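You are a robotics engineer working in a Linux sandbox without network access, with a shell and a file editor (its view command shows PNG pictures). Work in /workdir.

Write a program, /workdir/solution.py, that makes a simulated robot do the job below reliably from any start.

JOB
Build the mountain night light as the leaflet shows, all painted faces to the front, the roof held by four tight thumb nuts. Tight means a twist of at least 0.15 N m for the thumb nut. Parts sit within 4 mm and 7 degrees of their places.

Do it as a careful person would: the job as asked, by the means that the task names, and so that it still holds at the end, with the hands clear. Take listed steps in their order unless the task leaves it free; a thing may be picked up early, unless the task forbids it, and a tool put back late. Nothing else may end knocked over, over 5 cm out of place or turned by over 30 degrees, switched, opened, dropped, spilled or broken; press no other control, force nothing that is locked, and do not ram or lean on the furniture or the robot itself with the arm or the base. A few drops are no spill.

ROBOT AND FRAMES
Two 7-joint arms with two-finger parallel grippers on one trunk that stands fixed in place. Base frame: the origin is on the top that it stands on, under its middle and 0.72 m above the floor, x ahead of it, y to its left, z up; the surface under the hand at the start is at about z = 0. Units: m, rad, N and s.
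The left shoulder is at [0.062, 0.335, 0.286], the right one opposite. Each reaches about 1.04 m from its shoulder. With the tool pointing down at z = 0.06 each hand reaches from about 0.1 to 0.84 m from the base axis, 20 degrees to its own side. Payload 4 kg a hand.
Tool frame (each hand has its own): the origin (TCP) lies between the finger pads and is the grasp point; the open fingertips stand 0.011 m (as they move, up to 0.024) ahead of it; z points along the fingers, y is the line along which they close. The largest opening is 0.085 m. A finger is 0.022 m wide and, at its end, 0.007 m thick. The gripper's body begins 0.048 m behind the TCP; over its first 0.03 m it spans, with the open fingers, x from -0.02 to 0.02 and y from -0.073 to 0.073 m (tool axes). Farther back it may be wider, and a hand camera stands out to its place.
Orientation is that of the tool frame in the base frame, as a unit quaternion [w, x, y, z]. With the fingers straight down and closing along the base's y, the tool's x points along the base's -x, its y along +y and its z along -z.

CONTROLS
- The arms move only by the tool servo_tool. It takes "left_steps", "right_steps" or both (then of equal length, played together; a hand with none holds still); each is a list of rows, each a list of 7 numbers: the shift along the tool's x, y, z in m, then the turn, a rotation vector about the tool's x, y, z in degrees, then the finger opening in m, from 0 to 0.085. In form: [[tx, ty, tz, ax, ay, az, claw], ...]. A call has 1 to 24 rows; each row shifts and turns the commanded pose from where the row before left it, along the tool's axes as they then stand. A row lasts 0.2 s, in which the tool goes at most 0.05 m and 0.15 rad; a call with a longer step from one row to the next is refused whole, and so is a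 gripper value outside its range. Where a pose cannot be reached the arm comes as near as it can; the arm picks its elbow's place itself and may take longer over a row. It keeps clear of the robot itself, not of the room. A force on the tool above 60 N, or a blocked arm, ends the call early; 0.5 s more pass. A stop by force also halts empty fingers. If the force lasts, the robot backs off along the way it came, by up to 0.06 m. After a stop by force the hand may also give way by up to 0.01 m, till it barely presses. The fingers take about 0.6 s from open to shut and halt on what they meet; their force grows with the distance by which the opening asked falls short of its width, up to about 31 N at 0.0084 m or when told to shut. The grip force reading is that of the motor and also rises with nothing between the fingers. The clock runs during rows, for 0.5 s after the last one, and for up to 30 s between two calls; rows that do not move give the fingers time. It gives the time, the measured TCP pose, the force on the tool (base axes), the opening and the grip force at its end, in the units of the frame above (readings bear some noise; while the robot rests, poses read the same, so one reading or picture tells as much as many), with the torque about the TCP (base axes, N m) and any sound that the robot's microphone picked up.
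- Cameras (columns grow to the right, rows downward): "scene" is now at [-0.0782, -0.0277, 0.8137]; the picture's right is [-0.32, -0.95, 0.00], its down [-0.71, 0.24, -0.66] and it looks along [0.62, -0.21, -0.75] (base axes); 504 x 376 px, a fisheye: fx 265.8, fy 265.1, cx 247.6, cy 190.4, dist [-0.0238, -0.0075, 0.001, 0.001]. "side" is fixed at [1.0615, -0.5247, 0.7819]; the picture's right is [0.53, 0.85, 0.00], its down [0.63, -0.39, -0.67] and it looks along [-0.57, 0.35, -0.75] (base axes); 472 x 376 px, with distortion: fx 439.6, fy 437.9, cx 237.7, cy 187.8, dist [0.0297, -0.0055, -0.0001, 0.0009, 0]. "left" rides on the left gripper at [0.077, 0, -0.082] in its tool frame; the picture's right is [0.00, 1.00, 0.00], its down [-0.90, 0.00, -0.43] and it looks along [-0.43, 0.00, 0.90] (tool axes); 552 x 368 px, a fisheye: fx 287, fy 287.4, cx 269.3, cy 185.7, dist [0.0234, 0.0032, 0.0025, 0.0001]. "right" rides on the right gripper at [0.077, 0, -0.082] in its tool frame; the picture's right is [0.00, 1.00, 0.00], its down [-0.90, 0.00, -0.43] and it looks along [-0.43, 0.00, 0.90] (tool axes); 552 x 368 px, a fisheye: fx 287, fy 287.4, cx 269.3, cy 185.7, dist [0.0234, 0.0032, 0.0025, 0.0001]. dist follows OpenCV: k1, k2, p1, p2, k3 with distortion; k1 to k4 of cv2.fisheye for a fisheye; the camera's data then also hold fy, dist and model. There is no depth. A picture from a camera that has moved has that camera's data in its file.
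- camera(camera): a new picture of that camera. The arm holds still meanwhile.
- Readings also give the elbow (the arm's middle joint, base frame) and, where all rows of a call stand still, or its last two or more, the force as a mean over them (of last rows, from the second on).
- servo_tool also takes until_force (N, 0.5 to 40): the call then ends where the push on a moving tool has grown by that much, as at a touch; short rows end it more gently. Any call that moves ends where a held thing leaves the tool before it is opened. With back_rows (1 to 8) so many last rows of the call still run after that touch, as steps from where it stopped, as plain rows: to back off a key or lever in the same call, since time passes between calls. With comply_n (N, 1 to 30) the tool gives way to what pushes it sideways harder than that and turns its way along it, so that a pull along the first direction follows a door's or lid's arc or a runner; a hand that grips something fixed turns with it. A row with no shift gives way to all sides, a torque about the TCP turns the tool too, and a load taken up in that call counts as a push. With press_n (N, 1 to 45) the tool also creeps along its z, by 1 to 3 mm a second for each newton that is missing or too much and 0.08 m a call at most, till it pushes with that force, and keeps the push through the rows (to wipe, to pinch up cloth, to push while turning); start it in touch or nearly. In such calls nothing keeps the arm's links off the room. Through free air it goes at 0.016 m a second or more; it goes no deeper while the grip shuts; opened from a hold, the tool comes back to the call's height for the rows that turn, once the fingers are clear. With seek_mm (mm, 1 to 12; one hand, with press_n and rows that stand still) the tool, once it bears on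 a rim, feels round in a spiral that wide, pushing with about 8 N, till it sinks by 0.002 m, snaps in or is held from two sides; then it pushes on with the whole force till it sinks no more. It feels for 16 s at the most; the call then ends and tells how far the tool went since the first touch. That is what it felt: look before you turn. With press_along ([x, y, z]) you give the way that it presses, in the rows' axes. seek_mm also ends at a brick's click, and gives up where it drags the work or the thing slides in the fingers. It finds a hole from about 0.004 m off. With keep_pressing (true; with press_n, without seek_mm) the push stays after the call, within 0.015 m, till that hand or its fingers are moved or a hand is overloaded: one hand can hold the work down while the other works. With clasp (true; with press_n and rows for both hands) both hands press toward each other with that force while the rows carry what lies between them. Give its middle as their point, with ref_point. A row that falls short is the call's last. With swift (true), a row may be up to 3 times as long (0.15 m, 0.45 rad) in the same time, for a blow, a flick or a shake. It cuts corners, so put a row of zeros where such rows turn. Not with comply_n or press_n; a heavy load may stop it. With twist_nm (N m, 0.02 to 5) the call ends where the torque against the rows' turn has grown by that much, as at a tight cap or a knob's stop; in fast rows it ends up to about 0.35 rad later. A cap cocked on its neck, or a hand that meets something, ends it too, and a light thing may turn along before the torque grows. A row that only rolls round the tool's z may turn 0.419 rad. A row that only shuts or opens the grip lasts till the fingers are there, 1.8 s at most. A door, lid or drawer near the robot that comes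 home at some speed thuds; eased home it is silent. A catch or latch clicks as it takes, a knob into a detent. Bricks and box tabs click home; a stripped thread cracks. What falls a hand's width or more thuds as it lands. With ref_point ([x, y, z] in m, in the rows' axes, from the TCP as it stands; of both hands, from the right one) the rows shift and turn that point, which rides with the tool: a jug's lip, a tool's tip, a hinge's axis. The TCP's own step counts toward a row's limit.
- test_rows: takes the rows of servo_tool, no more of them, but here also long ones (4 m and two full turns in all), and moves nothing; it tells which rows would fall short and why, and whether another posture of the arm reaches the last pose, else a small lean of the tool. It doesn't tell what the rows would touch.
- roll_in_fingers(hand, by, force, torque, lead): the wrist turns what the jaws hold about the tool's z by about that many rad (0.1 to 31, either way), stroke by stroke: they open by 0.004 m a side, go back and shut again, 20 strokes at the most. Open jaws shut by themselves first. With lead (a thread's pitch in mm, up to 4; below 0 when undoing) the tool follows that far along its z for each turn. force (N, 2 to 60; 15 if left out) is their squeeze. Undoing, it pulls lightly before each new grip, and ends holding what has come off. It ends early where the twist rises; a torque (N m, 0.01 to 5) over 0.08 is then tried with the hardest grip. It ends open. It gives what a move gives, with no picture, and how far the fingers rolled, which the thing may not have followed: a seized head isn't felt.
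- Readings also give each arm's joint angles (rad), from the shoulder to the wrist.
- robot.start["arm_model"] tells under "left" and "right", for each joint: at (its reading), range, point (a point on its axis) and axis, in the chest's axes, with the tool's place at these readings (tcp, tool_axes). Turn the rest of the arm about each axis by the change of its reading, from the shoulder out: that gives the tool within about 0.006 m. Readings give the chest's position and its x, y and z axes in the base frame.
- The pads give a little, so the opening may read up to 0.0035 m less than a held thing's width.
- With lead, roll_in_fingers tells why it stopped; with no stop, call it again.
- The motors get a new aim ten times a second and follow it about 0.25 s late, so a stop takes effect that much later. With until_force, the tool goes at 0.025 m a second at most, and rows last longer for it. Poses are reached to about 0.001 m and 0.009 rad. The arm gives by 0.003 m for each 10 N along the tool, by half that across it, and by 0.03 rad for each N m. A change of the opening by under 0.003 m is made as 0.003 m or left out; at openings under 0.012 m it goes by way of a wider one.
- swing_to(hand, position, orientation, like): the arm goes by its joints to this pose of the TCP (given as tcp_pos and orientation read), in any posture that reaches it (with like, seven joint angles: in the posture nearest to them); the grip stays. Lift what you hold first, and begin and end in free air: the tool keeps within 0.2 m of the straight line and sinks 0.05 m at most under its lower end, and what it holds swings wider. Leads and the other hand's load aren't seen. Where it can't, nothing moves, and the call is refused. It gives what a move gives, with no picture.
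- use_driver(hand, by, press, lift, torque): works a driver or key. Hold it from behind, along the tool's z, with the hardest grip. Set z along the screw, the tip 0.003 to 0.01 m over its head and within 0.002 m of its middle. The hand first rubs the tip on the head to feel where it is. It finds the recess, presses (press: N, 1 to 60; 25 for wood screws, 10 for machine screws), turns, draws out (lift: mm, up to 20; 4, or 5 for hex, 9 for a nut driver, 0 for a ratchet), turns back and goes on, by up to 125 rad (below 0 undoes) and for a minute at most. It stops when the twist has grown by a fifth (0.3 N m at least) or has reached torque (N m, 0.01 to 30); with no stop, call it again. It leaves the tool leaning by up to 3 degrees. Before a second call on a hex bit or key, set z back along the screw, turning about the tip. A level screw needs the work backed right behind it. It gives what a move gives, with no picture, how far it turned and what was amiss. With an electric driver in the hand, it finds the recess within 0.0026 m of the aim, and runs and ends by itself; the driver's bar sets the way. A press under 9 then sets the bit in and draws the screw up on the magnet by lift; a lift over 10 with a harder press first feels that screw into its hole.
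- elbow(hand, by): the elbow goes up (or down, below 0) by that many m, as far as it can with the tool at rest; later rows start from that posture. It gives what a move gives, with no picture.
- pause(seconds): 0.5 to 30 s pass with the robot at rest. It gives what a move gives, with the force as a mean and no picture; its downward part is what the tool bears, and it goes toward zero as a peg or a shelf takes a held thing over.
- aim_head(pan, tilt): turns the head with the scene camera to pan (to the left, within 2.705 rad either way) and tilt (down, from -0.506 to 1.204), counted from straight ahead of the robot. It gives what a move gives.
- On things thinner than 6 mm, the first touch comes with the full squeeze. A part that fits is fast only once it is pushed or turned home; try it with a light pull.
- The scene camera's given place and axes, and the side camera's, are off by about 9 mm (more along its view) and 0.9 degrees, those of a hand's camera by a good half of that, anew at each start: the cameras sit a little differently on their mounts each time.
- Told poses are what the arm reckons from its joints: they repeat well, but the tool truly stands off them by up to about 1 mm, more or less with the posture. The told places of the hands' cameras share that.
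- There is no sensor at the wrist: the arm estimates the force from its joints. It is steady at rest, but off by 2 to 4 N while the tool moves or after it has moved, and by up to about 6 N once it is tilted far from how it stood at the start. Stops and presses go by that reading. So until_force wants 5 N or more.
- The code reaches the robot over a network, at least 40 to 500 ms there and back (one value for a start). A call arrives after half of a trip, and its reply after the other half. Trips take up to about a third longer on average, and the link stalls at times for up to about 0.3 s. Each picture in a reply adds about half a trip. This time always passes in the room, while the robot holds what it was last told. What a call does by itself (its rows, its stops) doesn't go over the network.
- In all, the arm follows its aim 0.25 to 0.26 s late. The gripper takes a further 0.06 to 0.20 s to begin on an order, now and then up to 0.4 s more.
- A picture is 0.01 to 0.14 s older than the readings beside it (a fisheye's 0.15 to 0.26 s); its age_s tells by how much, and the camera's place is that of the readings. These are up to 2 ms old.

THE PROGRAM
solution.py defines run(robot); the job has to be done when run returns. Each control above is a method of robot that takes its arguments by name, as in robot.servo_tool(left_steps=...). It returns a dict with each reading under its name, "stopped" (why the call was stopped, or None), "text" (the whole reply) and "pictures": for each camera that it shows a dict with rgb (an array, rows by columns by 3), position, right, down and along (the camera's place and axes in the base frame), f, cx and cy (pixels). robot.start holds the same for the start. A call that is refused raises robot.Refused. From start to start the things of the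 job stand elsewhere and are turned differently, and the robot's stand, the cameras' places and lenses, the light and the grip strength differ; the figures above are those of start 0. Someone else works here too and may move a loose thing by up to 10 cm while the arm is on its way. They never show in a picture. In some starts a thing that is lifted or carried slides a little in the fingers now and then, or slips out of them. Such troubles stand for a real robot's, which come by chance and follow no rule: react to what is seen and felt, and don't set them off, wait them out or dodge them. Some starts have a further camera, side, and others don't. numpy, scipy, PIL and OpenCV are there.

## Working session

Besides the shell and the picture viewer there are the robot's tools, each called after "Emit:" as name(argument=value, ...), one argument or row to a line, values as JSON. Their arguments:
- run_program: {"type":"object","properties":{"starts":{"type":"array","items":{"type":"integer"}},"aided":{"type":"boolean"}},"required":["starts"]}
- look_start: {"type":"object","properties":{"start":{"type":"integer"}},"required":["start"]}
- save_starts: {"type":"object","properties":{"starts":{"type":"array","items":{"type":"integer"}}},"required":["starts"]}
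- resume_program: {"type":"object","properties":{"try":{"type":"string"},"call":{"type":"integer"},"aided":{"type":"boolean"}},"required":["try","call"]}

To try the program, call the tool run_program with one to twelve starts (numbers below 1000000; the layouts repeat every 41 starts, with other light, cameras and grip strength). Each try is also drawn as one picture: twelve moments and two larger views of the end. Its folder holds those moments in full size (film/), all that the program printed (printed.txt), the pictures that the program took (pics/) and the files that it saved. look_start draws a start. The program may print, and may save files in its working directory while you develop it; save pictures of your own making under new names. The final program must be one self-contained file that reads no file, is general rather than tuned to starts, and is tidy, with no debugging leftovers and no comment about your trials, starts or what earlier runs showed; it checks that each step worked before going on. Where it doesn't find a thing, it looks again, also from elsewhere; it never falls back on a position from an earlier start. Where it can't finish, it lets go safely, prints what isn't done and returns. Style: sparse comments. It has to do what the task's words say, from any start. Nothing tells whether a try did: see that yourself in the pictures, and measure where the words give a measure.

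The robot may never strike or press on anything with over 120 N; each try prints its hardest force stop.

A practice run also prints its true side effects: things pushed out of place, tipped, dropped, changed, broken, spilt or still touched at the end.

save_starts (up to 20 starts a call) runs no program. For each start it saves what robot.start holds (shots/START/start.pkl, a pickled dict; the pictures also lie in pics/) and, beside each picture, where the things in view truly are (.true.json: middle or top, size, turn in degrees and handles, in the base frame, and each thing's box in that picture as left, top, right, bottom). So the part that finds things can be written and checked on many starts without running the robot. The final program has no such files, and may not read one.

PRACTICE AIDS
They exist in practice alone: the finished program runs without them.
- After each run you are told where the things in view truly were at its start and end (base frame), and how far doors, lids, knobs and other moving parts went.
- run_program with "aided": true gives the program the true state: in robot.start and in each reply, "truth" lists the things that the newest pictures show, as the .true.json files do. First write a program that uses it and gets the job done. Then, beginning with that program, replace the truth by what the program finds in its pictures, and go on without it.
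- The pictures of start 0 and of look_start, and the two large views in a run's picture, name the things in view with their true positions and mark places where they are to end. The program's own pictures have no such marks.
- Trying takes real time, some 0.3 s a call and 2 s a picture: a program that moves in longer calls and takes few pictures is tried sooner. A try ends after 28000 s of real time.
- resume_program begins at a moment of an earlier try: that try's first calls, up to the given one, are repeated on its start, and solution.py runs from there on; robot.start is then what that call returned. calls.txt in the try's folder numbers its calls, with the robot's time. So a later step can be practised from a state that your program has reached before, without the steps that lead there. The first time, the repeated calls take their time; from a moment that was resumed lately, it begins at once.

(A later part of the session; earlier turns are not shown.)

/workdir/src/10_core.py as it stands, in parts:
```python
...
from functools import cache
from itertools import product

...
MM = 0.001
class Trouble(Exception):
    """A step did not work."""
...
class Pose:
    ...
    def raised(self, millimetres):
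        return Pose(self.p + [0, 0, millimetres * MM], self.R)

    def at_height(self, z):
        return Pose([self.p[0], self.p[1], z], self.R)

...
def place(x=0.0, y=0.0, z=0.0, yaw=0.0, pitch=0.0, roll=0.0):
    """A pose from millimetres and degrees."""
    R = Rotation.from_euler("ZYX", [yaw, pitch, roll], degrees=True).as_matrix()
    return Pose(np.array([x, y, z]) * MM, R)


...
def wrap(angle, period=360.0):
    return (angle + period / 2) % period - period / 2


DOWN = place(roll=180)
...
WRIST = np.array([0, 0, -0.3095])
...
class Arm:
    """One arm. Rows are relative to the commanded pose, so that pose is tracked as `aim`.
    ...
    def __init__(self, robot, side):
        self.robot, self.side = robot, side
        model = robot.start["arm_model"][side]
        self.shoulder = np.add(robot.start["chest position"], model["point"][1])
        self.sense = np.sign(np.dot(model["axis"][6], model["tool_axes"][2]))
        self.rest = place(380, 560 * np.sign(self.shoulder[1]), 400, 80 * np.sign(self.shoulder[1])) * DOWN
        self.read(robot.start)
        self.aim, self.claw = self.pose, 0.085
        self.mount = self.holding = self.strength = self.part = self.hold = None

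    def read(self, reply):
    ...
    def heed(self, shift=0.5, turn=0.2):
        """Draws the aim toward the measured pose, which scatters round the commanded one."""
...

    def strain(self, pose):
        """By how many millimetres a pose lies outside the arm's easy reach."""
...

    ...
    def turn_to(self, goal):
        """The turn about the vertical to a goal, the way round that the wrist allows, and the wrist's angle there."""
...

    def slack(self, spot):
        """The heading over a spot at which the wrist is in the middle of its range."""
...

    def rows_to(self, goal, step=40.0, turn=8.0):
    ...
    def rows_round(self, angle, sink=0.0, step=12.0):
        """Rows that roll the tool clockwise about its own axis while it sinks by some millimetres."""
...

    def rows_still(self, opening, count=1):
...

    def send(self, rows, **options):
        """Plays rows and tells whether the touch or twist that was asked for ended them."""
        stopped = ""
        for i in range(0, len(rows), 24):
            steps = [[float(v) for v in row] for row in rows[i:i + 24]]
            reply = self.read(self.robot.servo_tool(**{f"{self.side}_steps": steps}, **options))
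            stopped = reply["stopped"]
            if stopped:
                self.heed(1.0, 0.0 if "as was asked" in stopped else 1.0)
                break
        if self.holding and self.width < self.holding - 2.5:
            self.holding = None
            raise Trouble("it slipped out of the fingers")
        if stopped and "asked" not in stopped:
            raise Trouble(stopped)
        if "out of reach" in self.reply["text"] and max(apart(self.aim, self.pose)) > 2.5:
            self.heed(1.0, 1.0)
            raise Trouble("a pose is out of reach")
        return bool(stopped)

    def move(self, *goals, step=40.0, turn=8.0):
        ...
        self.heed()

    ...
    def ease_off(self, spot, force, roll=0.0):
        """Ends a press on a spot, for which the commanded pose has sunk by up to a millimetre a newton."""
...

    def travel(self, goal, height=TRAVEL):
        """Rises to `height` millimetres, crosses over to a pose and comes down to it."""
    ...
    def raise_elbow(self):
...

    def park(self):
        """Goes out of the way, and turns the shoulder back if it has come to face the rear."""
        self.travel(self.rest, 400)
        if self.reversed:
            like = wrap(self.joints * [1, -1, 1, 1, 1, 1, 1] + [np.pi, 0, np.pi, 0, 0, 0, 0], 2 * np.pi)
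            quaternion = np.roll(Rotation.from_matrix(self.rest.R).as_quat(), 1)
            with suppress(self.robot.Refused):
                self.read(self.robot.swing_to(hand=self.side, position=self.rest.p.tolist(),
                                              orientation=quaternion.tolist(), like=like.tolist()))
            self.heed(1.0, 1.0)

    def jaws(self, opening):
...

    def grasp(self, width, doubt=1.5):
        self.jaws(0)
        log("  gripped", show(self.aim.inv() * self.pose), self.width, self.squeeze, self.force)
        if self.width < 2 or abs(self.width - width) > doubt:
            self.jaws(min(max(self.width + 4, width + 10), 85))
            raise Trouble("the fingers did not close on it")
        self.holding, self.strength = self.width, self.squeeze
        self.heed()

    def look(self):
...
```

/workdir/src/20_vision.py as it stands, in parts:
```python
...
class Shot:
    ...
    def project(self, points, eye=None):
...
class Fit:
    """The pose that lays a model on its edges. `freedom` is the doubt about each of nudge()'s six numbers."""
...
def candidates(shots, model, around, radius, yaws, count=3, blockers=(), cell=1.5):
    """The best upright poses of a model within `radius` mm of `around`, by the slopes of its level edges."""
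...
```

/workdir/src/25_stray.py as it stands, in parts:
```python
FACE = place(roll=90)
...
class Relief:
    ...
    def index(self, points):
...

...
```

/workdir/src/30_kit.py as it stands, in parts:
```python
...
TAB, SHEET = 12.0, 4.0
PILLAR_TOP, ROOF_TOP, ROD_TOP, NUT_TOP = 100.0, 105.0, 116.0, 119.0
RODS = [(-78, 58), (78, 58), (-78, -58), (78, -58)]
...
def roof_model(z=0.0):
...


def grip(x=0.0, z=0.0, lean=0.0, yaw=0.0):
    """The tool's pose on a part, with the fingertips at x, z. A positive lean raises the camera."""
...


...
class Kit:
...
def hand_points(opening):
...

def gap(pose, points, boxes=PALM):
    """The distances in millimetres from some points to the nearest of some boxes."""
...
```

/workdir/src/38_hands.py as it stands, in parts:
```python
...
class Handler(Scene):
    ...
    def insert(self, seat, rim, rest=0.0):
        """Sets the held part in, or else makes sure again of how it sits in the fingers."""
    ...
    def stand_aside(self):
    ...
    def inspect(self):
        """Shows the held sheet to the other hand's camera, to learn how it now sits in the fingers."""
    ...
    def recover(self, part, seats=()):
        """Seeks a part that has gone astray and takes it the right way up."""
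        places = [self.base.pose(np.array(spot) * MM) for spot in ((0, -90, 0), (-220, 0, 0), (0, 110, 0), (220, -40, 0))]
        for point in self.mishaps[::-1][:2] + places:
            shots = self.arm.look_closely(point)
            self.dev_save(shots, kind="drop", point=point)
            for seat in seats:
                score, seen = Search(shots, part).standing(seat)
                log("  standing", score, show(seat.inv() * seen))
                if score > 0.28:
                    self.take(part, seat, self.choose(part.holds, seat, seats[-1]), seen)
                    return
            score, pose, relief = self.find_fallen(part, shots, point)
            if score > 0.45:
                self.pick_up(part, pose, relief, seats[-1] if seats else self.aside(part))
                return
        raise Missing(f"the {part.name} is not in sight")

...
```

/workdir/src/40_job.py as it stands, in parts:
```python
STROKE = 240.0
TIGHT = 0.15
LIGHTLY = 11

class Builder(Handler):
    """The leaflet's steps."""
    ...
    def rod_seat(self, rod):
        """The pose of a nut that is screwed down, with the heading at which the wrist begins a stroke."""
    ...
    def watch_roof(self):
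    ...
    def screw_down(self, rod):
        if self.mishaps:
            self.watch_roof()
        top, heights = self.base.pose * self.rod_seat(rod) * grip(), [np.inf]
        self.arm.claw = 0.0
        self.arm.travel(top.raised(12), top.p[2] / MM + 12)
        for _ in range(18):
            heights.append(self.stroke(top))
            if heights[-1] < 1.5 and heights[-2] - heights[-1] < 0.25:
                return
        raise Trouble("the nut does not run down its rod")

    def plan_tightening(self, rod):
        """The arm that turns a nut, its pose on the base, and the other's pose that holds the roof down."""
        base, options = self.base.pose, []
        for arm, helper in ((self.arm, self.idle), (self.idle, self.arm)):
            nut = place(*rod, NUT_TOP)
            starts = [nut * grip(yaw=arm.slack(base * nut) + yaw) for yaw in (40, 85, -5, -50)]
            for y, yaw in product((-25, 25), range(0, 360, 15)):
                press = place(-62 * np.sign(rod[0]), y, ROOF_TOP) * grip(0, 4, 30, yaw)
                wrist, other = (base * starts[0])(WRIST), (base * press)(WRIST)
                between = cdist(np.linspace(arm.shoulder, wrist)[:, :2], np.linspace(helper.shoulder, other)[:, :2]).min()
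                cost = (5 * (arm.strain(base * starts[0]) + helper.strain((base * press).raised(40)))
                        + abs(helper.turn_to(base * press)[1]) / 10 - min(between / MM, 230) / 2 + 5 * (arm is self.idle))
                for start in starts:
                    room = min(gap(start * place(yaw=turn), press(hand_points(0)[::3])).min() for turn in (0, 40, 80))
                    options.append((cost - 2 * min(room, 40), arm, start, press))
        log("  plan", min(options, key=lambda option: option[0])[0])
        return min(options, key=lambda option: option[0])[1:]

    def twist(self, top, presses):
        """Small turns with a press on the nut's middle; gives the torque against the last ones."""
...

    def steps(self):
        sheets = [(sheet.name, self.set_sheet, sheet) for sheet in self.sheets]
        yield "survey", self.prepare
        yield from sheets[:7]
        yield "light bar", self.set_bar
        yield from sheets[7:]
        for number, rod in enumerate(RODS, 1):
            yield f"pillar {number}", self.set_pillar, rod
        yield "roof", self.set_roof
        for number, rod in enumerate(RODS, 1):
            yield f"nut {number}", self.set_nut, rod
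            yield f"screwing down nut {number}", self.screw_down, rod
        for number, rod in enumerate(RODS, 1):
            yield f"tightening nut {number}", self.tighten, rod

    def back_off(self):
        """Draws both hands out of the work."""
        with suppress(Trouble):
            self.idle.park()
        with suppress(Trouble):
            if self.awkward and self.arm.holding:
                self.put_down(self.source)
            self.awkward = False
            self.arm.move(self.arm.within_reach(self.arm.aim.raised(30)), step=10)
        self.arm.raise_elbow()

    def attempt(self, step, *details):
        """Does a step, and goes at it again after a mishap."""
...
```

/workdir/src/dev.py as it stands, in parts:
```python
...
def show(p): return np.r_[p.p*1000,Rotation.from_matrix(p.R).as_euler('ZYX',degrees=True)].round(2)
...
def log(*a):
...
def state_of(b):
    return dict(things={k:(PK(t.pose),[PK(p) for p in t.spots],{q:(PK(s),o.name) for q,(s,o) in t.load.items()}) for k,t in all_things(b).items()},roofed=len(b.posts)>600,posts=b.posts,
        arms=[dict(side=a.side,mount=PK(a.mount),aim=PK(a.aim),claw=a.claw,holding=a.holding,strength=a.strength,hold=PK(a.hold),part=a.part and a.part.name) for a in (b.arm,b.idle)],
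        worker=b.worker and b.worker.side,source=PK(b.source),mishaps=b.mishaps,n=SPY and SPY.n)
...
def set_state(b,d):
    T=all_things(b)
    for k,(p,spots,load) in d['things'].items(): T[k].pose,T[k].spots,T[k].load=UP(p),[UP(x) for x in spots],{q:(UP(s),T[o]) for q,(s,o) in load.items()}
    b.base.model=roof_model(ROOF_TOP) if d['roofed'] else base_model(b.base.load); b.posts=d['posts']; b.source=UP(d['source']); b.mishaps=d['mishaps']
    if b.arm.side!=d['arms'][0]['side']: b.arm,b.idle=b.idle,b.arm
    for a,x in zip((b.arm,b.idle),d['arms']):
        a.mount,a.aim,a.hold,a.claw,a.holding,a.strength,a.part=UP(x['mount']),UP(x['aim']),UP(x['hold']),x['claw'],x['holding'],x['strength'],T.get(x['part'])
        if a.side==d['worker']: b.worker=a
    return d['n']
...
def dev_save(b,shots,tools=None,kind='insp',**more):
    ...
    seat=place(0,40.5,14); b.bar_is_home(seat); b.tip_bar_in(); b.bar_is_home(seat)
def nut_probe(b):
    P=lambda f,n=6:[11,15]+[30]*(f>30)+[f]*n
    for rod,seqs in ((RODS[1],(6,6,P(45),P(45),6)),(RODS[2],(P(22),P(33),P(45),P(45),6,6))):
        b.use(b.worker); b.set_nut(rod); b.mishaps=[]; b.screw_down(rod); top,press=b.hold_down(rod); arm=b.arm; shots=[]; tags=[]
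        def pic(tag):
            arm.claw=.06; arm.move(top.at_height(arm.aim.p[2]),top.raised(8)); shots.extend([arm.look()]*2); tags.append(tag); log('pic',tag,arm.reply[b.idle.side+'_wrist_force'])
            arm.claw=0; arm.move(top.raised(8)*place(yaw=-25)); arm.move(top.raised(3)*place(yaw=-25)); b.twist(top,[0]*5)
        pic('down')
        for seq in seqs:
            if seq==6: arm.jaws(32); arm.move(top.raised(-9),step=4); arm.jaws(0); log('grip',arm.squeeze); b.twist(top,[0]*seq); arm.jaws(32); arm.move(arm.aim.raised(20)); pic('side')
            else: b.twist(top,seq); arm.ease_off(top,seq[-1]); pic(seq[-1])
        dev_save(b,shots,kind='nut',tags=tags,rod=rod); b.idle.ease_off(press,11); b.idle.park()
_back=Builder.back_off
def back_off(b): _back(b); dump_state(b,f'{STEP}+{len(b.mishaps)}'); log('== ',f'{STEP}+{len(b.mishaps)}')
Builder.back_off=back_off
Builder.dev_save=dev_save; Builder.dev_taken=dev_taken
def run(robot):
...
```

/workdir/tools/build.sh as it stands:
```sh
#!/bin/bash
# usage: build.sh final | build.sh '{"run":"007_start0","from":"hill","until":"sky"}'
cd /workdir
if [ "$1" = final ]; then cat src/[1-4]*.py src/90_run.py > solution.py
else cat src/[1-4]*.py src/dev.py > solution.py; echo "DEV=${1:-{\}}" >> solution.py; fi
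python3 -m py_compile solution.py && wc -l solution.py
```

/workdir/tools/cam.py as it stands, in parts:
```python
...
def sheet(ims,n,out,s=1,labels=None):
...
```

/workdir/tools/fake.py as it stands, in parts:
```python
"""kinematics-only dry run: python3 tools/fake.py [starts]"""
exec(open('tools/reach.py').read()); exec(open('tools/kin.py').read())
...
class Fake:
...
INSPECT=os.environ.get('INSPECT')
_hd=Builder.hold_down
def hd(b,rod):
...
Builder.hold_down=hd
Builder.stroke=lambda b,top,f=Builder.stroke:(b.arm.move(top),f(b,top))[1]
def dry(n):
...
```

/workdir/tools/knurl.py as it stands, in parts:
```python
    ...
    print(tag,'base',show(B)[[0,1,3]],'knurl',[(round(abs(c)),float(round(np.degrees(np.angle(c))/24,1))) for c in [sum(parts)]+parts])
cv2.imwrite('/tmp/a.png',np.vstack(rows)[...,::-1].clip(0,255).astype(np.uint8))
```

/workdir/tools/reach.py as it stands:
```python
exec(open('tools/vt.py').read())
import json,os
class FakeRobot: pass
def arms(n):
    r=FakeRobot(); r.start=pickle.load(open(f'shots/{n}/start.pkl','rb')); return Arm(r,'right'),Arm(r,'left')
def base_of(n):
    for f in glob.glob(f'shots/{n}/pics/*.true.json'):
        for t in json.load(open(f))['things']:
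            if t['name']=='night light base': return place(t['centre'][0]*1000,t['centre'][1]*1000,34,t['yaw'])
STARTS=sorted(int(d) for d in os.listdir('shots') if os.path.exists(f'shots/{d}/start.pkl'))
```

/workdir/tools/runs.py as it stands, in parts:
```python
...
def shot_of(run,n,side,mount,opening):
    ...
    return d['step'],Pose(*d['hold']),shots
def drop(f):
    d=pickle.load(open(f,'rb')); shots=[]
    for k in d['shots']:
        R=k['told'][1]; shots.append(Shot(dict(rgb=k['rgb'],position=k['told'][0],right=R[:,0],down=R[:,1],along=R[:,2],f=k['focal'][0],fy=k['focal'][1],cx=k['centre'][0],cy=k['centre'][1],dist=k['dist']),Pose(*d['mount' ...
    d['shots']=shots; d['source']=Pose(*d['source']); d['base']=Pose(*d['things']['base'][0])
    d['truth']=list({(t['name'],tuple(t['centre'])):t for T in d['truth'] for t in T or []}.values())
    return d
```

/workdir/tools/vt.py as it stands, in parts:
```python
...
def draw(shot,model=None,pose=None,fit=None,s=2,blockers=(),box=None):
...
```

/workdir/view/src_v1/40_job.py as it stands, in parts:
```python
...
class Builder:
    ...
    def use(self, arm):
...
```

```bash
cd /workdir && grep -v truth runs/024_start4/trace.txt | awk '$1>=472 && $1<=480' | sed 's/servo_tool//; s/left_//g; s/\["left joints.*//' | cut -c1-260; grep -E "stroke|refit" runs/024_start4/log.txt | tr -s ' '; ls runs/024_start4/pics/*left.png; cat > /tmp/t.py <<'E'
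exec(open('tools/runs.py').read())
st=pickle.load(open('runs/019_start4/state_nut_2.pkl','rb')); B=Pose(*st['things']['base'][0])*place(.7,-.6,0,-1.3); K=Kit()
def phase(s,rod):
    r=Fit([s],roof_model(ROOF_TOP)[:1],place(483.5,-139.5,34,-5.3),(2,2,0,0,0,2)); B=r.pose
    g=candidates([s],K.nut.model,B*place(*rod,118.6),6,[0.],1,cell=.5)[0][1]
    f=Fit([s],K.nut.model,g,(1,1,0,0,0,0)); P=f.pose; aa=np.radians(np.arange(0,360,.4))
    a=aa+np.radians(B.yaw); rr=np.arange(9.5,13.5,.1)[:,None]
    im=cv2.remap(s.rgb,s.project(np.stack([rr*np.cos(a),rr*np.sin(a),0*rr*a],-1)*MM+P.p).astype(np.float32),None,cv2.INTER_CUBIC)
    prof=im[8:34,:,1].mean(0); prof=prof-cv2.GaussianBlur(prof[None],(0,0),20)[0]; c=(prof*np.exp(24j*aa)).sum()
    print(show(B)[[0,1,3]],round(r.share,2),round(abs(c)),round(np.degrees(np.angle(c))/24,1))
for f in sorted(glob.glob('runs/024_start4/pics/*left.png'))[-3:]: phase(shot_of('024_start4',int(f.split('/')[-1][:3]),'left',Pose(*st['arms'][1]['mount']),60),RODS[1])
for n in (421,446,471): phase(shot_of('020_start4',n,'right',Pose(*st['arms'][0]['mount']),60),RODS[0])
E
python3 /tmp/t.py
```

```text
472 887.4  {'steps': 3} [0.5655, -0.0909, 0.1803] [0.4, -0.7, -0.7] [0.0, 0.13, 0.0] 0.0 17.7 [0.778, 0.96, 0.267, 0.74, -0.218, 1.457, -1.552] None 
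473 888.6  {'steps': 3, 'press_n': 11} [0.5658, -0.0915, 0.1767] [-2.4, -0.3, 10.7] [0.01, 0.14, 0.06] 0.0 17.9 [0.773, 0.962, 0.25, 0.745, -0.206, 1.445, -1.471] None 
474 889.7  {'steps': 3, 'press_n': 15} [0.566, -0.092, 0.1767] [-1.7, 0.9, 14.0] [-0.11, 0.1, 0.05] 0.0 17.5 [0.77, 0.963, 0.234, 0.744, -0.192, 1.443, -1.393] None 
475 890.9  {'steps': 3, 'press_n': 30} [0.5663, -0.0923, 0.1765] [-1.6, 0.4, 28.8] [0.15, 0.44, 0.05] 0.0 18.1 [0.764, 0.946, 0.215, 0.778, -0.182, 1.408, -1.307] None 
476 892.0  {'steps': 3, 'press_n': 45} [0.5663, -0.0928, 0.1765] [-4.6, 2.3, 42.4] [-0.01, 0.36, 0.1] 0.0 17.4 [0.759, 0.939, 0.197, 0.794, -0.168, 1.389, -1.225] None 
477 893.2  {'steps': 3, 'press_n': 45} [0.5666, -0.0935, 0.1765] [-1.3, -3.8, 43.2] [0.12, 0.25, 0.16] 0.0 18.0 [0.754, 0.927, 0.178, 0.815, -0.155, 1.365, -1.143] None 
478 894.3  {'steps': 3, 'press_n': 45} [0.5663, -0.0936, 0.1765] [-0.4, -3.8, 45.1] [-0.24, 0.32, 0.26] 0.0 17.4 [0.749, 0.929, 0.161, 0.812, -0.14, 1.368, -1.065] None 
479 896.0  {'steps': 3, 'press_n': 45} [0.5663, -0.0938, 0.1769] [0.5, -1.8, 1.4] [-0.03, 0.1, 0.0] 0.0 17.6 [0.74, 0.927, 0.14, 0.813, -0.126, 1.365, -0.983] stopped in row 3 (left hand): the arm was blocked (hand on something outside); the commanded pose is 
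480 901.1  {'right_steps': 22} [0.3799, -0.5603, 0.3889] [-1.7, 0.7, 2.0] [0.1, -0.15, 0.22] 0.0 17.9 [-0.379, 0.187, 0.316, 1.395, -0.058, 1.567, -0.71] None ["right joints allow a turn about the tool's z of: [2.443, -3.84]", 'stops so far: 1']
[368 640s] refit base [-3.28 -4.28 -0.18 1.56] 0.32 261
[371 642s] refit base [ 0.68 -0.58 -0.19 -1.29] 0.98 261
[374 644s] refit base [-0.08 0.06 -0.22 -0.05] 0.97 260
[377 648s] refit nut [ 0.31 -1.07 -0.03 0. ] 0.98 48
[391 681s] stroke [ 0.74 -0.52 4.77] [-3. -3.4 12.5] 0.37
[393 694s] stroke [ 0.74 -0.22 4.47] [-2.2 -0.5 10.1] 0.37
[395 706s] stroke [ 0.54 -0.62 3.47] [-2.1 -2.9 9.9] 0.15
[397 719s] stroke [ 0.54 -0.42 2.77] [-4.7 -1.8 13. ] 0.26
[399 732s] stroke [0.54 0.08 2.27] [-3.4 0.4 9.9] 0.26
[401 744s] stroke [ 0.94 -0.42 1.77] [-2.4 -2. 10.4] 0.36
[403 757s] stroke [ 1.14 -0.52 1.07] [-4. -2.7 12.3] 0.27
[405 770s] stroke [ 1.14 -0.32 0.37] [-1.7 -1.6 13.6] 0.07
[407 783s] stroke [ 1.24 -0.62 -0.33] [-2.4 -0.2 10.6] 0.16
[409 795s] stroke [ 3.34 0.38 -0.53] [-0.7 -1.4 10.3] 0.32
[416 815s] refit base [ 0.45 -0.38 -0.13 -0.51] 0.93 222
runs/024_start4/pics/465_left.png
runs/024_start4/pics/472_left.png
runs/024_start4/pics/494_left.png
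runs/024_start4/pics/516_left.png
[ 482.21 -140.56   -5.5 ] 0.82 5684 6.7
[ 482.86 -140.75   -5.61] 0.82 4501 4.9
[ 482.96 -140.77   -5.64] 0.8 4905 4.8
[ 481.86 -140.28   -5.  ] 0.42 2602 -6.8
[ 481.97 -140.12   -5.13] 0.44 2539 -7.4
[ 481.68 -140.04   -5.45] 0.44 2693 6.4
```

```bash
cd /workdir
python3 - <<'E'
s=open('src/dev.py').read()
a=s.index('def nut_probe'); b=s.index('_back=Builder.back_off')
s=s[:a]+'''def nut_probe(b):
    b.arm,b.idle=b.idle,b.arm; arm=b.arm; arm.heed(1,1); b.base.pose=place(482.8,-140.7,34,-5.6); rod=RODS[1]
    top=place(*arm.pose.p/MM,arm.pose.yaw).raised(-8)*DOWN; shots=[]; tags=[]
    def pic(tag): arm.claw=.06; arm.move(top.at_height(arm.aim.p[2]),top.raised(8)); shots.extend([arm.look()]*2); tags.append(tag)
    def fine(n,tag):
        T=[]
        for i in range(n): arm.send(arm.rows_round(2,step=2)); T.append((arm.twist,wrap(arm.pose.yaw-arm.aim.yaw)/1.5,arm.width,arm.squeeze))
        log('fine',tag,np.array(T).T.round(3).tolist())
    pic('down')
    for k in range(4):
        arm.claw=.032; arm.move(top.raised(-9),step=6); arm.jaws(0); fine(4,'step'); arm.jaws(32); arm.move(arm.aim.raised(20)); pic('side 8')
    arm.claw=.032; arm.move(top.raised(-9)*place(yaw=-40),step=6); fine(20,'free'); arm.jaws(0); fine(62,'grip'); arm.jaws(32); fine(10,'free'); arm.move(arm.aim.raised(20)); pic('long')
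    dev_save(b,shots,kind='nut',tags=tags,rod=rod)
    arm.claw=0; arm.move(top.raised(8)); arm.move(top.raised(3)); b.twist(top,[11,15,30]+[38]*6); arm.ease_off(top,38); pic(38)
    dev_save(b,shots,kind='nut',tags=tags,rod=rod)
'''+s[b:]
open('src/dev.py','w').write(s)
E
tools/build.sh '{"run":"019_start4","from":"nut 2","alone":"nut_probe"}'; sed -n '421,425p' runs/024_start4/calls.txt | cut -c1-100; grep -E "^42[2-4]" runs/024_start4/calls.txt | cut -c1-100
```

```text
1652 solution.py
421 827.4 s servo_tool
422 828.5 s pause
423 828.5 s camera
424 829.9 s servo_tool
425 830.7 s servo_tool
422 828.5 s pause
423 828.5 s camera
424 829.9 s servo_tool
```

Emit:
resume_program(
  try="024_start4",
  call=423,
  aided=true,
)

```text
start 4: the program ran to its end; ended at 972 s after 161 calls; force stops 0; side effects: light roof is still touched; picture: runs/025_start4/film.png
truly, at the start (base frame, m): night light base middle [0.469, -0.137, 0.079], turned 3.0 degrees; title plate middle [0.236, -0.27, 0.022], turned 3.0 degrees; tent figure middle [0.476, -0.264, 0.029], turned 3.0 degrees; pine figure middle [0.418, -0.267, 0.035], turned 3.0 degrees; cabin figure middle [0.536, -0.26, 0.03], turned 3.0 degrees; forest panel middle [0.234, -0.234, 0.037], turned 3.0 degrees; hill panel middle [0.232, -0.197, 0.042], turned 3.0 degrees; mountain panel middle [0.23, -0.16, 0.054], turned 3.0 degrees; sky panel middle [0.228, -0.123, 0.063], turned 3.0 degrees; side screen middle [0.225, -0.084, 0.063], turned 3.0 degrees; side screen middle [0.223, -0.045, 0.063], turned 3.0 degrees; light bar middle [0.462, -0.022, 0.021], turned 3.0 degrees; night light roof middle [0.685, -0.067, 0.034], turned 3.0 degrees; corner pillar middle [0.622, -0.185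, 0.058], turned 3.0 degrees; corner pillar middle [0.67, -0.182, 0.058], turned 3.0 degrees; corner pillar middle [0.718, -0.179, 0.058], turned 3.0 degrees
truly, at the end (base frame, m): night light base middle [0.484, -0.14, 0.079], turned -6.0 degrees; title plate middle [0.237, -0.271, 0.022], turned 3.0 degrees; tent figure middle [0.477, -0.264, 0.029], turned 3.0 degrees; pine figure middle [0.42, -0.267, 0.035], turned 3.0 degrees; cabin figure middle [0.537, -0.261, 0.03], turned 3.0 degrees; forest panel middle [0.235, -0.234, 0.037], turned 3.0 degrees; hill panel middle [0.233, -0.197, 0.042], turned 3.0 degrees; mountain panel middle [0.487, -0.119, 0.068], turned -6.0 degrees; sky panel middle [0.229, -0.123, 0.063], turned 3.0 degrees; side screen middle [0.227, -0.084, 0.063], turned 3.0 degrees; side screen middle [0.225, -0.045, 0.063], turned 3.0 degrees; light bar middle [0.489, -0.101, 0.035], turned -6.0 degrees; night light roof middle [0.484, -0.141, 0.147], turned -6.0 degrees; corner pillar middle [0.556, -0.206, 0.084], turned -4.0 degrees; corner pillar middle [0.412, -0.075, 0.084], turned -6.0 degrees; corner pillar middle [0.567, -0.091, 0.084], turned -5.0 degrees
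```

```bash
cd /workdir && python3 tools/knurl.py 025_start4 -1 | cut -c1-70; cat > /tmp/t.py <<'E'
import ast,numpy as np,matplotlib
np.set_printoptions(suppress=True,precision=2,linewidth=200)
for l in open('runs/025_start4/log.txt'):
    if ' fine ' in l:
        T=np.array(ast.literal_eval(l[l.index('[['):])); print(l.split()[3],T.mean(1),T.std(1))
        if T.shape[1]==4: print(T[:2].ravel())
        if 'grip' in l:
            a=np.arange(T.shape[1])*2.
            for p in (15,18,20,22.5,26,30,36,45,60): print(p,2*abs(((T-T.mean(1)[:,None])*np.exp(2j*np.pi*a/p)).mean(1)))
            print(T)
    elif 'GAVE' in l or 'rror' in l: print(l)
E
sed -i 's/,matplotlib//' /tmp/t.py; python3 /tmp/t.py
```

```text
down base [ 482.64 -140.56   -5.48] knurl [(4740, 6.9), (1314, -6.6), 
side 8 base [ 482.53 -140.62   -5.57] knurl [(4892, 5.2), (1347, 6.0),
side 8 base [ 482.79 -140.64   -5.56] knurl [(4974, 4.8), (1258, 6.4),
side 8 base [ 482.95 -140.75   -5.61] knurl [(5437, 4.6), (1519, 5.9),
side 8 base [ 483.02 -140.65   -5.64] knurl [(4808, 4.9), (1497, 5.8),
long base [ 483.47 -141.04   -5.99] knurl [(5009, 3.6), (1411, 4.0), (
38 base [ 483.6  -140.86   -5.96] knurl [(5203, 1.8), (1771, 2.6), (19
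step [ 0.1   0.17 22.7  21.88] [0.04 0.03 0.   0.26]
[0.07 0.12 0.04 0.15 0.14 0.14 0.21 0.21]
step [ 0.06  0.21 22.7  21.75] [0.03 0.07 0.   0.27]
[0.01 0.08 0.08 0.06 0.19 0.32 0.12 0.22]
step [ 0.09  0.34 22.7  21.82] [0.09 0.08 0.   0.24]
[0.24 0.1  0.02 0.01 0.44 0.23 0.3  0.37]
step [ 0.15  0.27 22.7  21.5 ] [0.03 0.02 0.   0.25]
[0.12 0.17 0.12 0.17 0.23 0.3  0.27 0.27]
free [-0.03  0.03 31.7   0.07] [0.06 0.07 0.   0.07]
grip [ 0.08  0.21 22.66 21.89] [0.08 0.09 0.11 0.27]
15 [0.01 0.02 0.01 0.12]
18 [0.04 0.02 0.03 0.1 ]
20 [0.01 0.01 0.03 0.11]
22.5 [0.07 0.05 0.09 0.06]
26 [0.03 0.03 0.03 0.07]
30 [0.03 0.02 0.03 0.01]
36 [0.02 0.01 0.01 0.02]
45 [0.05 0.01 0.   0.07]
60 [0.02 0.02 0.02 0.07]
[[ 0.12 -0.02  0.04  0.04  0.06  0.12  0.13  0.15  0.2   0.26  0.26  0.1   0.03  0.02 -0.01  0.04  0.05  0.06  0.05  0.13  0.13  0.16  0.21  0.11  0.12  0.12  0.1   0.14  0.09  0.19  0.18  0.16
   0.2   0.2   0.1   0.12  0.02  0.08  0.08 -0.06 -0.05 -0.07  0.1   0.1   0.13  0.1  -0.01  0.01 -0.04 -0.02  0.05  0.02  0.05  0.15  0.2   0.15  0.1   0.03 -0.01  0.   -0.01 -0.04]
 [ 0.29  0.18  0.18  0.25  0.08  0.21  0.14  0.34  0.22  0.25  0.47  0.14  0.04  0.12  0.21  0.2   0.14  0.23  0.1   0.28  0.14  0.33  0.2   0.08  0.19  0.22  0.18  0.14  0.33  0.2   0.24  0.27
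   0.3   0.33  0.27  0.07  0.08  0.25  0.19  0.26  0.19  0.19  0.33  0.17  0.36  0.25  0.13  0.16  0.19  0.29  0.04  0.11  0.18  0.18  0.15  0.35  0.18  0.22  0.39  0.07  0.13  0.19]
 [22.7  22.7  22.7  22.7  22.7  22.7  22.4  22.4  22.7  22.7  22.7  22.7  22.7  22.7  22.7  22.7  22.7  22.4  22.4  22.7  22.7  22.7  22.7  22.7  22.7  22.7  22.7  22.7  22.7  22.4  22.7  22.7
  22.7  22.7  22.7  22.7  22.7  22.7  22.7  22.7  22.4  22.4  22.7  22.7  22.7  22.7  22.7  22.7  22.7  22.7  22.7  22.4  22.4  22.7  22.7  22.7  22.7  22.7  22.7  22.7  22.7  22.7 ]
 [22.2  21.6  22.   21.9  21.9  21.5  22.   22.1  21.7  22.1  22.   21.6  21.6  21.7  22.1  21.4  22.   21.9  22.3  22.3  22.   21.8  21.8  21.5  21.7  22.3  22.2  21.9  21.9  21.9  22.   22.3
  21.6  21.8  21.9  22.   21.4  21.7  21.6  22.1  22.5  21.6  21.7  21.9  21.5  22.1  22.1  22.1  22.2  21.8  22.   22.   21.4  21.9  22.1  22.2  21.9  22.2  21.4  22.   21.7  21.3 ]]
free [-0.1  -0.01 32.    0.11] [0.06 0.08 0.   0.05]
```

```bash
cd /workdir
python3 - <<'E'
s=open('src/40_job.py').read()
s=s.replace("TIGHT = 0.15\nLIGHTLY = 11","LIGHTLY, FIRMLY = 11, 36")
s=s.replace("heights = self.base.pose * self.rod_seat(rod) * grip(), [np.inf]","heights = self.base.pose * self.rod_seat(rod) * grip(), [np.inf] * 2")
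s=s.replace("heights[-2] - heights[-1] < 0.25","heights[-3] - heights[-1] < 0.7")
a=s.index('    def plan_tightening'); b=s.index('    def steps(self)')
s=s[:a]+'''    def share_nut(self, rod):
        """The arm that tightens a nut, its pose on the base, and the pose in which the other holds the roof down."""
        base, nut, options = self.base.pose, place(*rod, NUT_TOP), []
        for (arm, helper), y, yaw in product(permutations((self.arm, self.idle)), (-25, 25), range(0, 360, 15)):
            press = place(-62 * np.sign(rod[0]), y, ROOF_TOP) * grip(0, 4, 30, yaw)
            wrist, other = (base * nut * grip())(WRIST), (base * press)(WRIST)
            between = cdist(np.linspace(arm.shoulder, wrist)[:, :2], np.linspace(helper.shoulder, other)[:, :2]).min()
            cost = (max(np.linalg.norm(wrist - arm.shoulder), 0.65) / MM + 5 * helper.strain((base * press).raised(40))
                    + abs(helper.turn_to(base * press)[1]) / 10 - min(between / MM, 230) / 2)
            for heading in (25, 70, -20, -65):
                top = nut * grip(yaw=arm.slack(base * nut) + heading)
                room = min(gap(top * place(yaw=turn), press(hand_points(0)[::3])).min() for turn in (0, 25, 50))
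                options.append((cost - 2 * min(room, 40), arm, top, press))
        return min(options, key=lambda option: option[0])[1:]

    def twist(self, top, presses=(0,) * 10):
        """Small turns, any press kept on the nut's middle; gives the mean torque, as read and as the wrist lags."""
        arm, torques, unloaded = self.arm, [], self.arm.force
        for press in presses:
            shift = 0.5 * (top.p - arm.pose.p) + 0.3 * MM * (arm.force - unloaded)
            goal = Pose(shift * [1, 1, 0] * bool(press)) * arm.aim * place(yaw=5)
            arm.send(arm.rows_to(goal, turn=2), **({"press_n": press} if press else {}))
            torques.append((arm.twist, wrap(arm.pose.yaw - arm.aim.yaw) / 1.5))
        log("  twist", presses[-1], (arm.pose.p - top.p) / MM, arm.force, arm.squeeze, np.mean(torques[1:], 0), np.max(torques, 0))
        return np.mean(torques[1:])

    def tighten(self, rod):
        """Turns a nut with the hardest grip till the pads slip over its ribs, while the other hand holds the work.

        The torque peaks at each rib, by half above its mean. A weak grip is helped out with a firm press from above.
        """
        if self.mishaps:
            self.screw_down(rod)
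        arm, top, press = self.share_nut(rod)
        self.use(arm)
        self.watch_roof()
        helper, top, press = self.idle, self.base.pose * top, self.base.pose * press
        arm.claw, helper.claw = 32 * MM, 0.0
        arm.travel(top.raised(8))
        arm.raise_elbow()
        helper.travel(press.raised(8), 330)
        helper.send(helper.rows_still(0, 10), press_n=LIGHTLY, press_along=(-press.R[2]).tolist(), keep_pressing=True)
        log("  held", helper.side, (helper.pose.p - press.p) / MM, helper.force)
        arm.move(top.raised(-9), step=4)
        free = self.twist(top)
        arm.move(top.raised(-9))
        arm.jaws(0)
        torque, weak = self.twist(top) - free, arm.squeeze < 30
        log("  tight?", torque, arm.width)
        arm.jaws(32)
        arm.move(top.raised(4))
        if weak and not self.mishaps:
            arm.jaws(0)
            self.twist(top, [LIGHTLY, 2 * LIGHTLY] + [FIRMLY] * 6)
            arm.ease_off(top, FIRMLY)
        helper.ease_off(press, LIGHTLY)
        helper.park()
        if torque < 0.1:
            raise Trouble("the nut does not come tight")

'''+s[b:]
s=s.replace('''        """Draws both hands out of the work."""
        with suppress(Trouble):
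            self.idle.park()
''','''        """Draws both hands out of the work."""
        with suppress(Trouble):
            if not self.arm.holding and self.arm.width > self.arm.claw / MM + 2:
                self.arm.jaws(self.arm.width + 8)
            self.idle.park()
''')
open('src/40_job.py','w').write(s)
s=open('src/10_core.py').read()
s=s.replace("import product","import permutations, product").replace("self.mount = self.holding = self.strength =","self.mount = self.holding =").replace("self.holding, self.strength = self.width, self.squeeze","self.holding = self.width")
s=s.replace('''like=like.tolist()))
            self.heed(1.0, 1.0)''','''like=like.tolist()))
        self.heed(1.0, 1.0)''')
open('src/10_core.py','w').write(s)
s=open('src/dev.py').read()
a=s.index('def nut_probe'); b=s.index('_back=Builder.back_off')
s=s[:a]+s[b:]
s=s.replace("strength=a.strength,","").replace("a.strength,","").replace("x['strength'],","")
open('src/dev.py','w').write(s)
s=open('tools/fake.py').read()
a=s.index('_hd=Builder'); b=s.index('Builder.stroke=')
s=s[:a]+s[b:]
open('tools/fake.py','w').write(s)
E
tools/build.sh; python3 tools/fake.py 0 3 | cut -c1-250; ls runs/016_start*/drop_* | wc -l; python3 - <<'E'
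import pickle,glob
d=pickle.load(open('/workdir/runs/016_start11/drop_0181.pkl','rb')); print(d.keys()); print({k:(v[0] and v[0][0].round(3),v[1]) for k,v in d['things'].items()})
for f in sorted(glob.glob('/workdir/runs/016_start*/drop_*')):
    d=pickle.load(open(f,'rb')); print(f.split('start')[1].replace('drop_0','').replace('.pkl',''),d['step'][:9],end='; ')
E
```

```text
1649 solution.py
0 3 right 1056 {'jump': (42, 'title plate'), 'swivel': (33, 'pillar 1'), 'j6': (112, 'tightening nut 2'), '-j6': (-19, 'tightening nut 2'), '-j2': (12, 'mountain'), 'flip': ('right', 'hill')}
3 40 left 1026 {'jump': (17, 'pillar 2'), 'swivel': (66, 'survey'), 'j6': (111, 'tightening nut 1'), '-j6': (-8, 'tightening nut 2'), '-j2': (6, 'tightening nut 4'), 'flip': ('right', 'tightening nut 2')}
53
dict_keys(['step', 'hold', 'shots', 'mount', 'truth', 'things', 'source'])
{'base': (array([ 0.452, -0.01 ,  0.034]), ['title plate', 'forest', 'hill', 'mountain']), 'panel rack': (array([ 0.29 , -0.187,  0.02 ]), ['sky', 'left screen', 'right screen']), 'figure rack': (array([ 0.544, -0.097,  0.02 ]), ['pine', 'tent', 'cabin']), 'light bar': (array([0.369, 0.07 , 0.034]), []), 'pillar': (None, []), 'roof': (None, []), 'nut': (None, [])}
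0/086 cabin; 0/181 light bar; 0/211 sky; 0/241 nut 1; 0/274 roof; 0/304 pillar 1; 10/086 tent; 10/160 mountain; 10/190 light bar; 10/220 nut 1; 10/253 roof; 10/283 pillar 1; 11/087 tent; 11/181 light bar; 11/212 sky; 11/296 roof; 11/327 pillar 1; 14/089 tent; 19/086 tent; 19/183 light bar; 19/234 left scre; 19/265 nut 1; 19/298 roof; 19/328 pillar 1; 2/087 pine; 2/181 light bar; 2/233 left scre; 2/317 roof; 2/348 pillar 1; 3/087 pine; 3/181 light bar; 3/233 left scre; 3/264 nut 1; 3/297 roof; 3/328 pillar 1; 4/086 pine; 4/118 forest; 4/151 light bar; 4/182 nut 1; 4/215 roof; 4/245 pillar 1; 5/086 cabin; 5/139 hill; 5/169 light bar; 5/199 nut 1; 5/232 roof; 5/262 pillar 1; 7/087 cabin; 7/160 mountain; 7/191 light bar; 7/222 nut 1; 7/256 roof; 7/287 pillar 1; 
```

```bash
cd /workdir && cat > tools/rec.py <<'E'
"""offline recovery planning on run-016 drops: python3 tools/rec.py 0/86 ..."""
import sys; ARGS=sys.argv[1:]; sys.argv=sys.argv[:1]
exec(open('tools/fake.py').read())
src=open('tools/runs.py').read(); exec(src[src.index('def drop'):])
def log(*a):
    if a[0].strip() in('TROUBLE','fallen','pick up','standing','shove'): print('  ',*[round(v,2) if isinstance(v,float) else v for v in a])
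_ff=Builder.find_fallen
def ff(b,part,shots,point):
    f=f'/tmp/ff_{CASE.replace("/","_")}.pkl'
    if os.path.exists(f) and not os.environ.get('FRESH'): return pickle.load(open(f,'rb'))
    r=_ff(b,part,shots,point); pickle.dump(r,open(f,'wb')); return r
Builder.find_fallen=ff
for CASE in ARGS:
    n,c=map(int,CASE.split('/')); d=drop(f'runs/016_start{n}/drop_{c:04d}.pkl'); r=Fake(n)
    candidates=lambda *a,**k:[(1,r.B)]; calibrate=lambda *a:(Pose(),r.B,0); b=Builder(r); b.attempt(b.prepare); r.notes={}; r.step='rec'; t0=r.t
    T={t.name:t for t in (b.base,*b.loose,*b.sheets)}
    for k in ('base','panel rack','figure rack'):
        p,load=d['things'][k]
        if p: T[k].pose=Pose(*p)
        T[k].load={q:((T[q].slot if k=='base' else T[q].stall),T[q]) for q in load if q in T and T[q] in b.sheets}
    part=T[d['step'].rstrip(' 1')]; b.mishaps=[d['source'].p]; seen=[]
    def lc(arm,point):
        if seen: raise Trouble('looks elsewhere')
        seen.append(1); return d['shots']
    Arm.look_closely=lc; print(CASE,part.name,flush=True); t=time.time()
    try:
        if part in b.sheets: b.recover(part,(part.rack.pose*part.stall,b.base.pose*part.slot)); b.inspect(); b.insert(part.slot,TAB)
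        else: b.recover(part); b.stand_aside()
    except Trouble as e: print('   TROUBLE',e)
    print('  ',b.arm.side,round(r.t-t0),'s',round(time.time()-t),'cpu',{k:v[0] if k!='SHORT' else len(v) for k,v in r.notes.items()},flush=True)
E
export OMP_NUM_THREADS=1; (python3 tools/rec.py 0/86 10/86 3/87 11/181 19/183 4/151 7/191 3/181 > /tmp/o1 2>&1 & python3 tools/rec.py 2/233 3/233 19/328 3/328 0/211 11/212 19/234 > /tmp/o2 2>&1; wait); cat /tmp/o1 /tmp/o2 | tr -s ' ' | cut -c1-200
```

```text
0/86 cabin
 standing 0.14 [ 0. -0.89 -0.07 0. 0. 8.5 ]
 standing 0.07 [ 0. -0.26 -0.01 0. 0. 2.5 ]
 fallen 0.5 [ 31.62 -104.34 -15.87 -47.86 -18.03 -106.59] 2161
 TROUBLE the hand cannot get at it
 right 0 s 11 cpu {}
10/86 tent
 standing 0.11 [ 0. -0.94 -0.07 0. 0. 9. ]
 standing 0.06 [ 0. -0.89 -0.07 0. 0. 8.5 ]
 fallen 0.38 [ 22.78 17.68 12.97 66.43 65.3 -116.88] 1566
 TROUBLE looks elsewhere
 right 0 s 11 cpu {}
3/87 pine
 standing 0.08 [ 0. -0.26 -0.01 0. 0. 2.5 ]
 standing 0.04 [ 0. -0.94 -0.07 0. 0. 9. ]
 fallen 0.43 [-253.15 -94.15 1.99 117.6 49.6 115.32] 1866
 TROUBLE looks elsewhere
 left 0 s 11 cpu {}
11/181 light bar
 fallen 0.7 [ 0.59 77.34 -18.94 178.23 0.46 -89.56] 4106
 TROUBLE the hand cannot get at it
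 left 0 s 12 cpu {}
19/183 light bar
 fallen 0.64 [ -2.66 73.68 -18.16 -3.45 -0.49 86.55] 5361
 TROUBLE the hand cannot get at it
 right 0 s 12 cpu {}
4/151 light bar
 fallen 0.63 [ -4.34 73.38 -18.75 176.08 0.19 -88.56] 2664
 TROUBLE the hand cannot get at it
 right 0 s 11 cpu {}
7/191 light bar
 fallen 0.72 [ -0.74 78.03 -21.23 -2.58 -0.53 92.54] 4499
 TROUBLE the hand cannot get at it
 left 0 s 11 cpu {}
3/181 light bar
 fallen 0.52 [ -1.08 165.31 -24.87 0.16 -0.3 -82.72] 4295
 TROUBLE the hand cannot get at it
 left 0 s 11 cpu {}
2/233 left screen
src/38_hands.py:171: UserWarning: Gimbal lock detected. Setting third angle to zero since it is not possible to uniquely determine all angles.
 self.pick_up(part, pose, relief, seats[-1] if seats else self.aside(part))
 standing 0.11 [ 0. -0.52 -0.02 -0. 0. 5. ]
 standing 0.1 [ 0. 0.16 -0. 0. 0. -1.5 ]
 fallen 0.73 [-242.76 70.05 -11.83 -1.93 -0.01 90.1 ] 2067
 pick up 4 50.05 right False [ 39.5 22.6 32. 90. -90. 0. ] 10.5 [ 269.3 -133.25 44.71 -51.12 0.1 -179.99]
 left 78 s 12 cpu {'jump': 15, 'swivel': 37, 'j6': 103, '-j6': -17, '-j2': 12, 'flip': 'right'}
3/233 left screen
 standing 0.1 [-0. 0.21 -0. -0. 0. -2. ]
 standing 0.1 [ 0. -0.73 -0.04 0. 0. 7. ]
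 fallen 0.66 [-292.81 131.82 -10.37 -107.21 -0.09 102.72] 2056
 pick up 4 41.36 left False [ 39.5 22.6 45. 90. -90. 0. ] 10.5 [ 155.73 -138.36 35.83 -157.11 12.72 -179.9 ]
 right 74 s 12 cpu {'jump': 11, 'swivel': 39, 'j6': 99, '-j6': -46, '-j2': 9, 'flip': 'left'}
19/328 pillar
 fallen 0.58 [ 85.82 -154.05 -16.73 149.1 -2.35 -89.81] 3881
 TROUBLE the hand cannot get at it
 right 0 s 12 cpu {}
3/328 pillar
 fallen 0.71 [112.27 -38.66 -17.17 -6.91 2.28 -89.33] 3424
 TROUBLE the hand cannot get at it
 left 0 s 12 cpu {}
0/211 sky
 standing 0.47 [ 0. -0.94 -0.07 0. 0. 9. ]
 right 41 s 0 cpu {'jump': 10, 'swivel': 19, 'j6': 98, '-j6': -32, '-j2': 3, 'flip': 'right'}
11/212 sky
 standing 0.61 [ 0. 0.84 -0.06 0. 0. -8. ]
 left 39 s 0 cpu {'jump': 9, 'swivel': 28, 'j6': 96, '-j6': -48, '-j2': -15}
19/234 left screen
 standing 0.45 [ 0. -0.78 -0.05 0. 0. 7.5 ]
 right 43 s 0 cpu {'jump': 8, 'swivel': 32, 'j6': 101, '-j6': -31, '-j2': 3, 'flip': 'right'}
```

```bash
cd /workdir && cat > /tmp/t.py <<'E'
exec(open('tools/runs.py').read())
import warnings; warnings.simplefilter('ignore')
K=Kit(); T={t.name:t for t in (*K.loose,*K.sheets)}; ims=[];L=[]
for CASE in sys.argv[1:]:
    n,c=map(int,CASE.split('/')); d=drop(f'runs/016_start{n}/drop_{c:04d}.pkl'); part=T[d['step'].rstrip(' 1')]
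    sc,P,rel=pickle.load(open(f'/tmp/ff_{n}_{c}.pkl','rb')); mid=(P*FACE)(part.outline[0].points.mean(0))
    s=d['shots'][2]; u,v=s.project(mid).astype(int).clip(75,[477,293]); ims.append(draw(s,part.outline,P*FACE,box=(u-75,v-75,u+75,v+75))); L.append(CASE)
    i,j=rel.index(mid); h=rel.heights[i-75:i+75,j-75:j+75]; im=cv2.applyColorMap((h*5).clip(0,255).astype(np.uint8),cv2.COLORMAP_TURBO)[...,::-1].copy()
    a,b=rel.index((P*FACE)(part.outline[0].points)); im[(a-i+75).clip(0,149),(b-j+75).clip(0,149)]=255
    ims.append(cv2.resize(im[::-1],None,fx=2,fy=2,interpolation=0)); L.append('')
sheet(ims,6,'/tmp/a.png',labels=L,s=.8)
E
python3 /tmp/t.py 0/86 10/86 3/87 11/181 19/183 7/191 3/181 19/328 3/328
```

```text
(no output)
```

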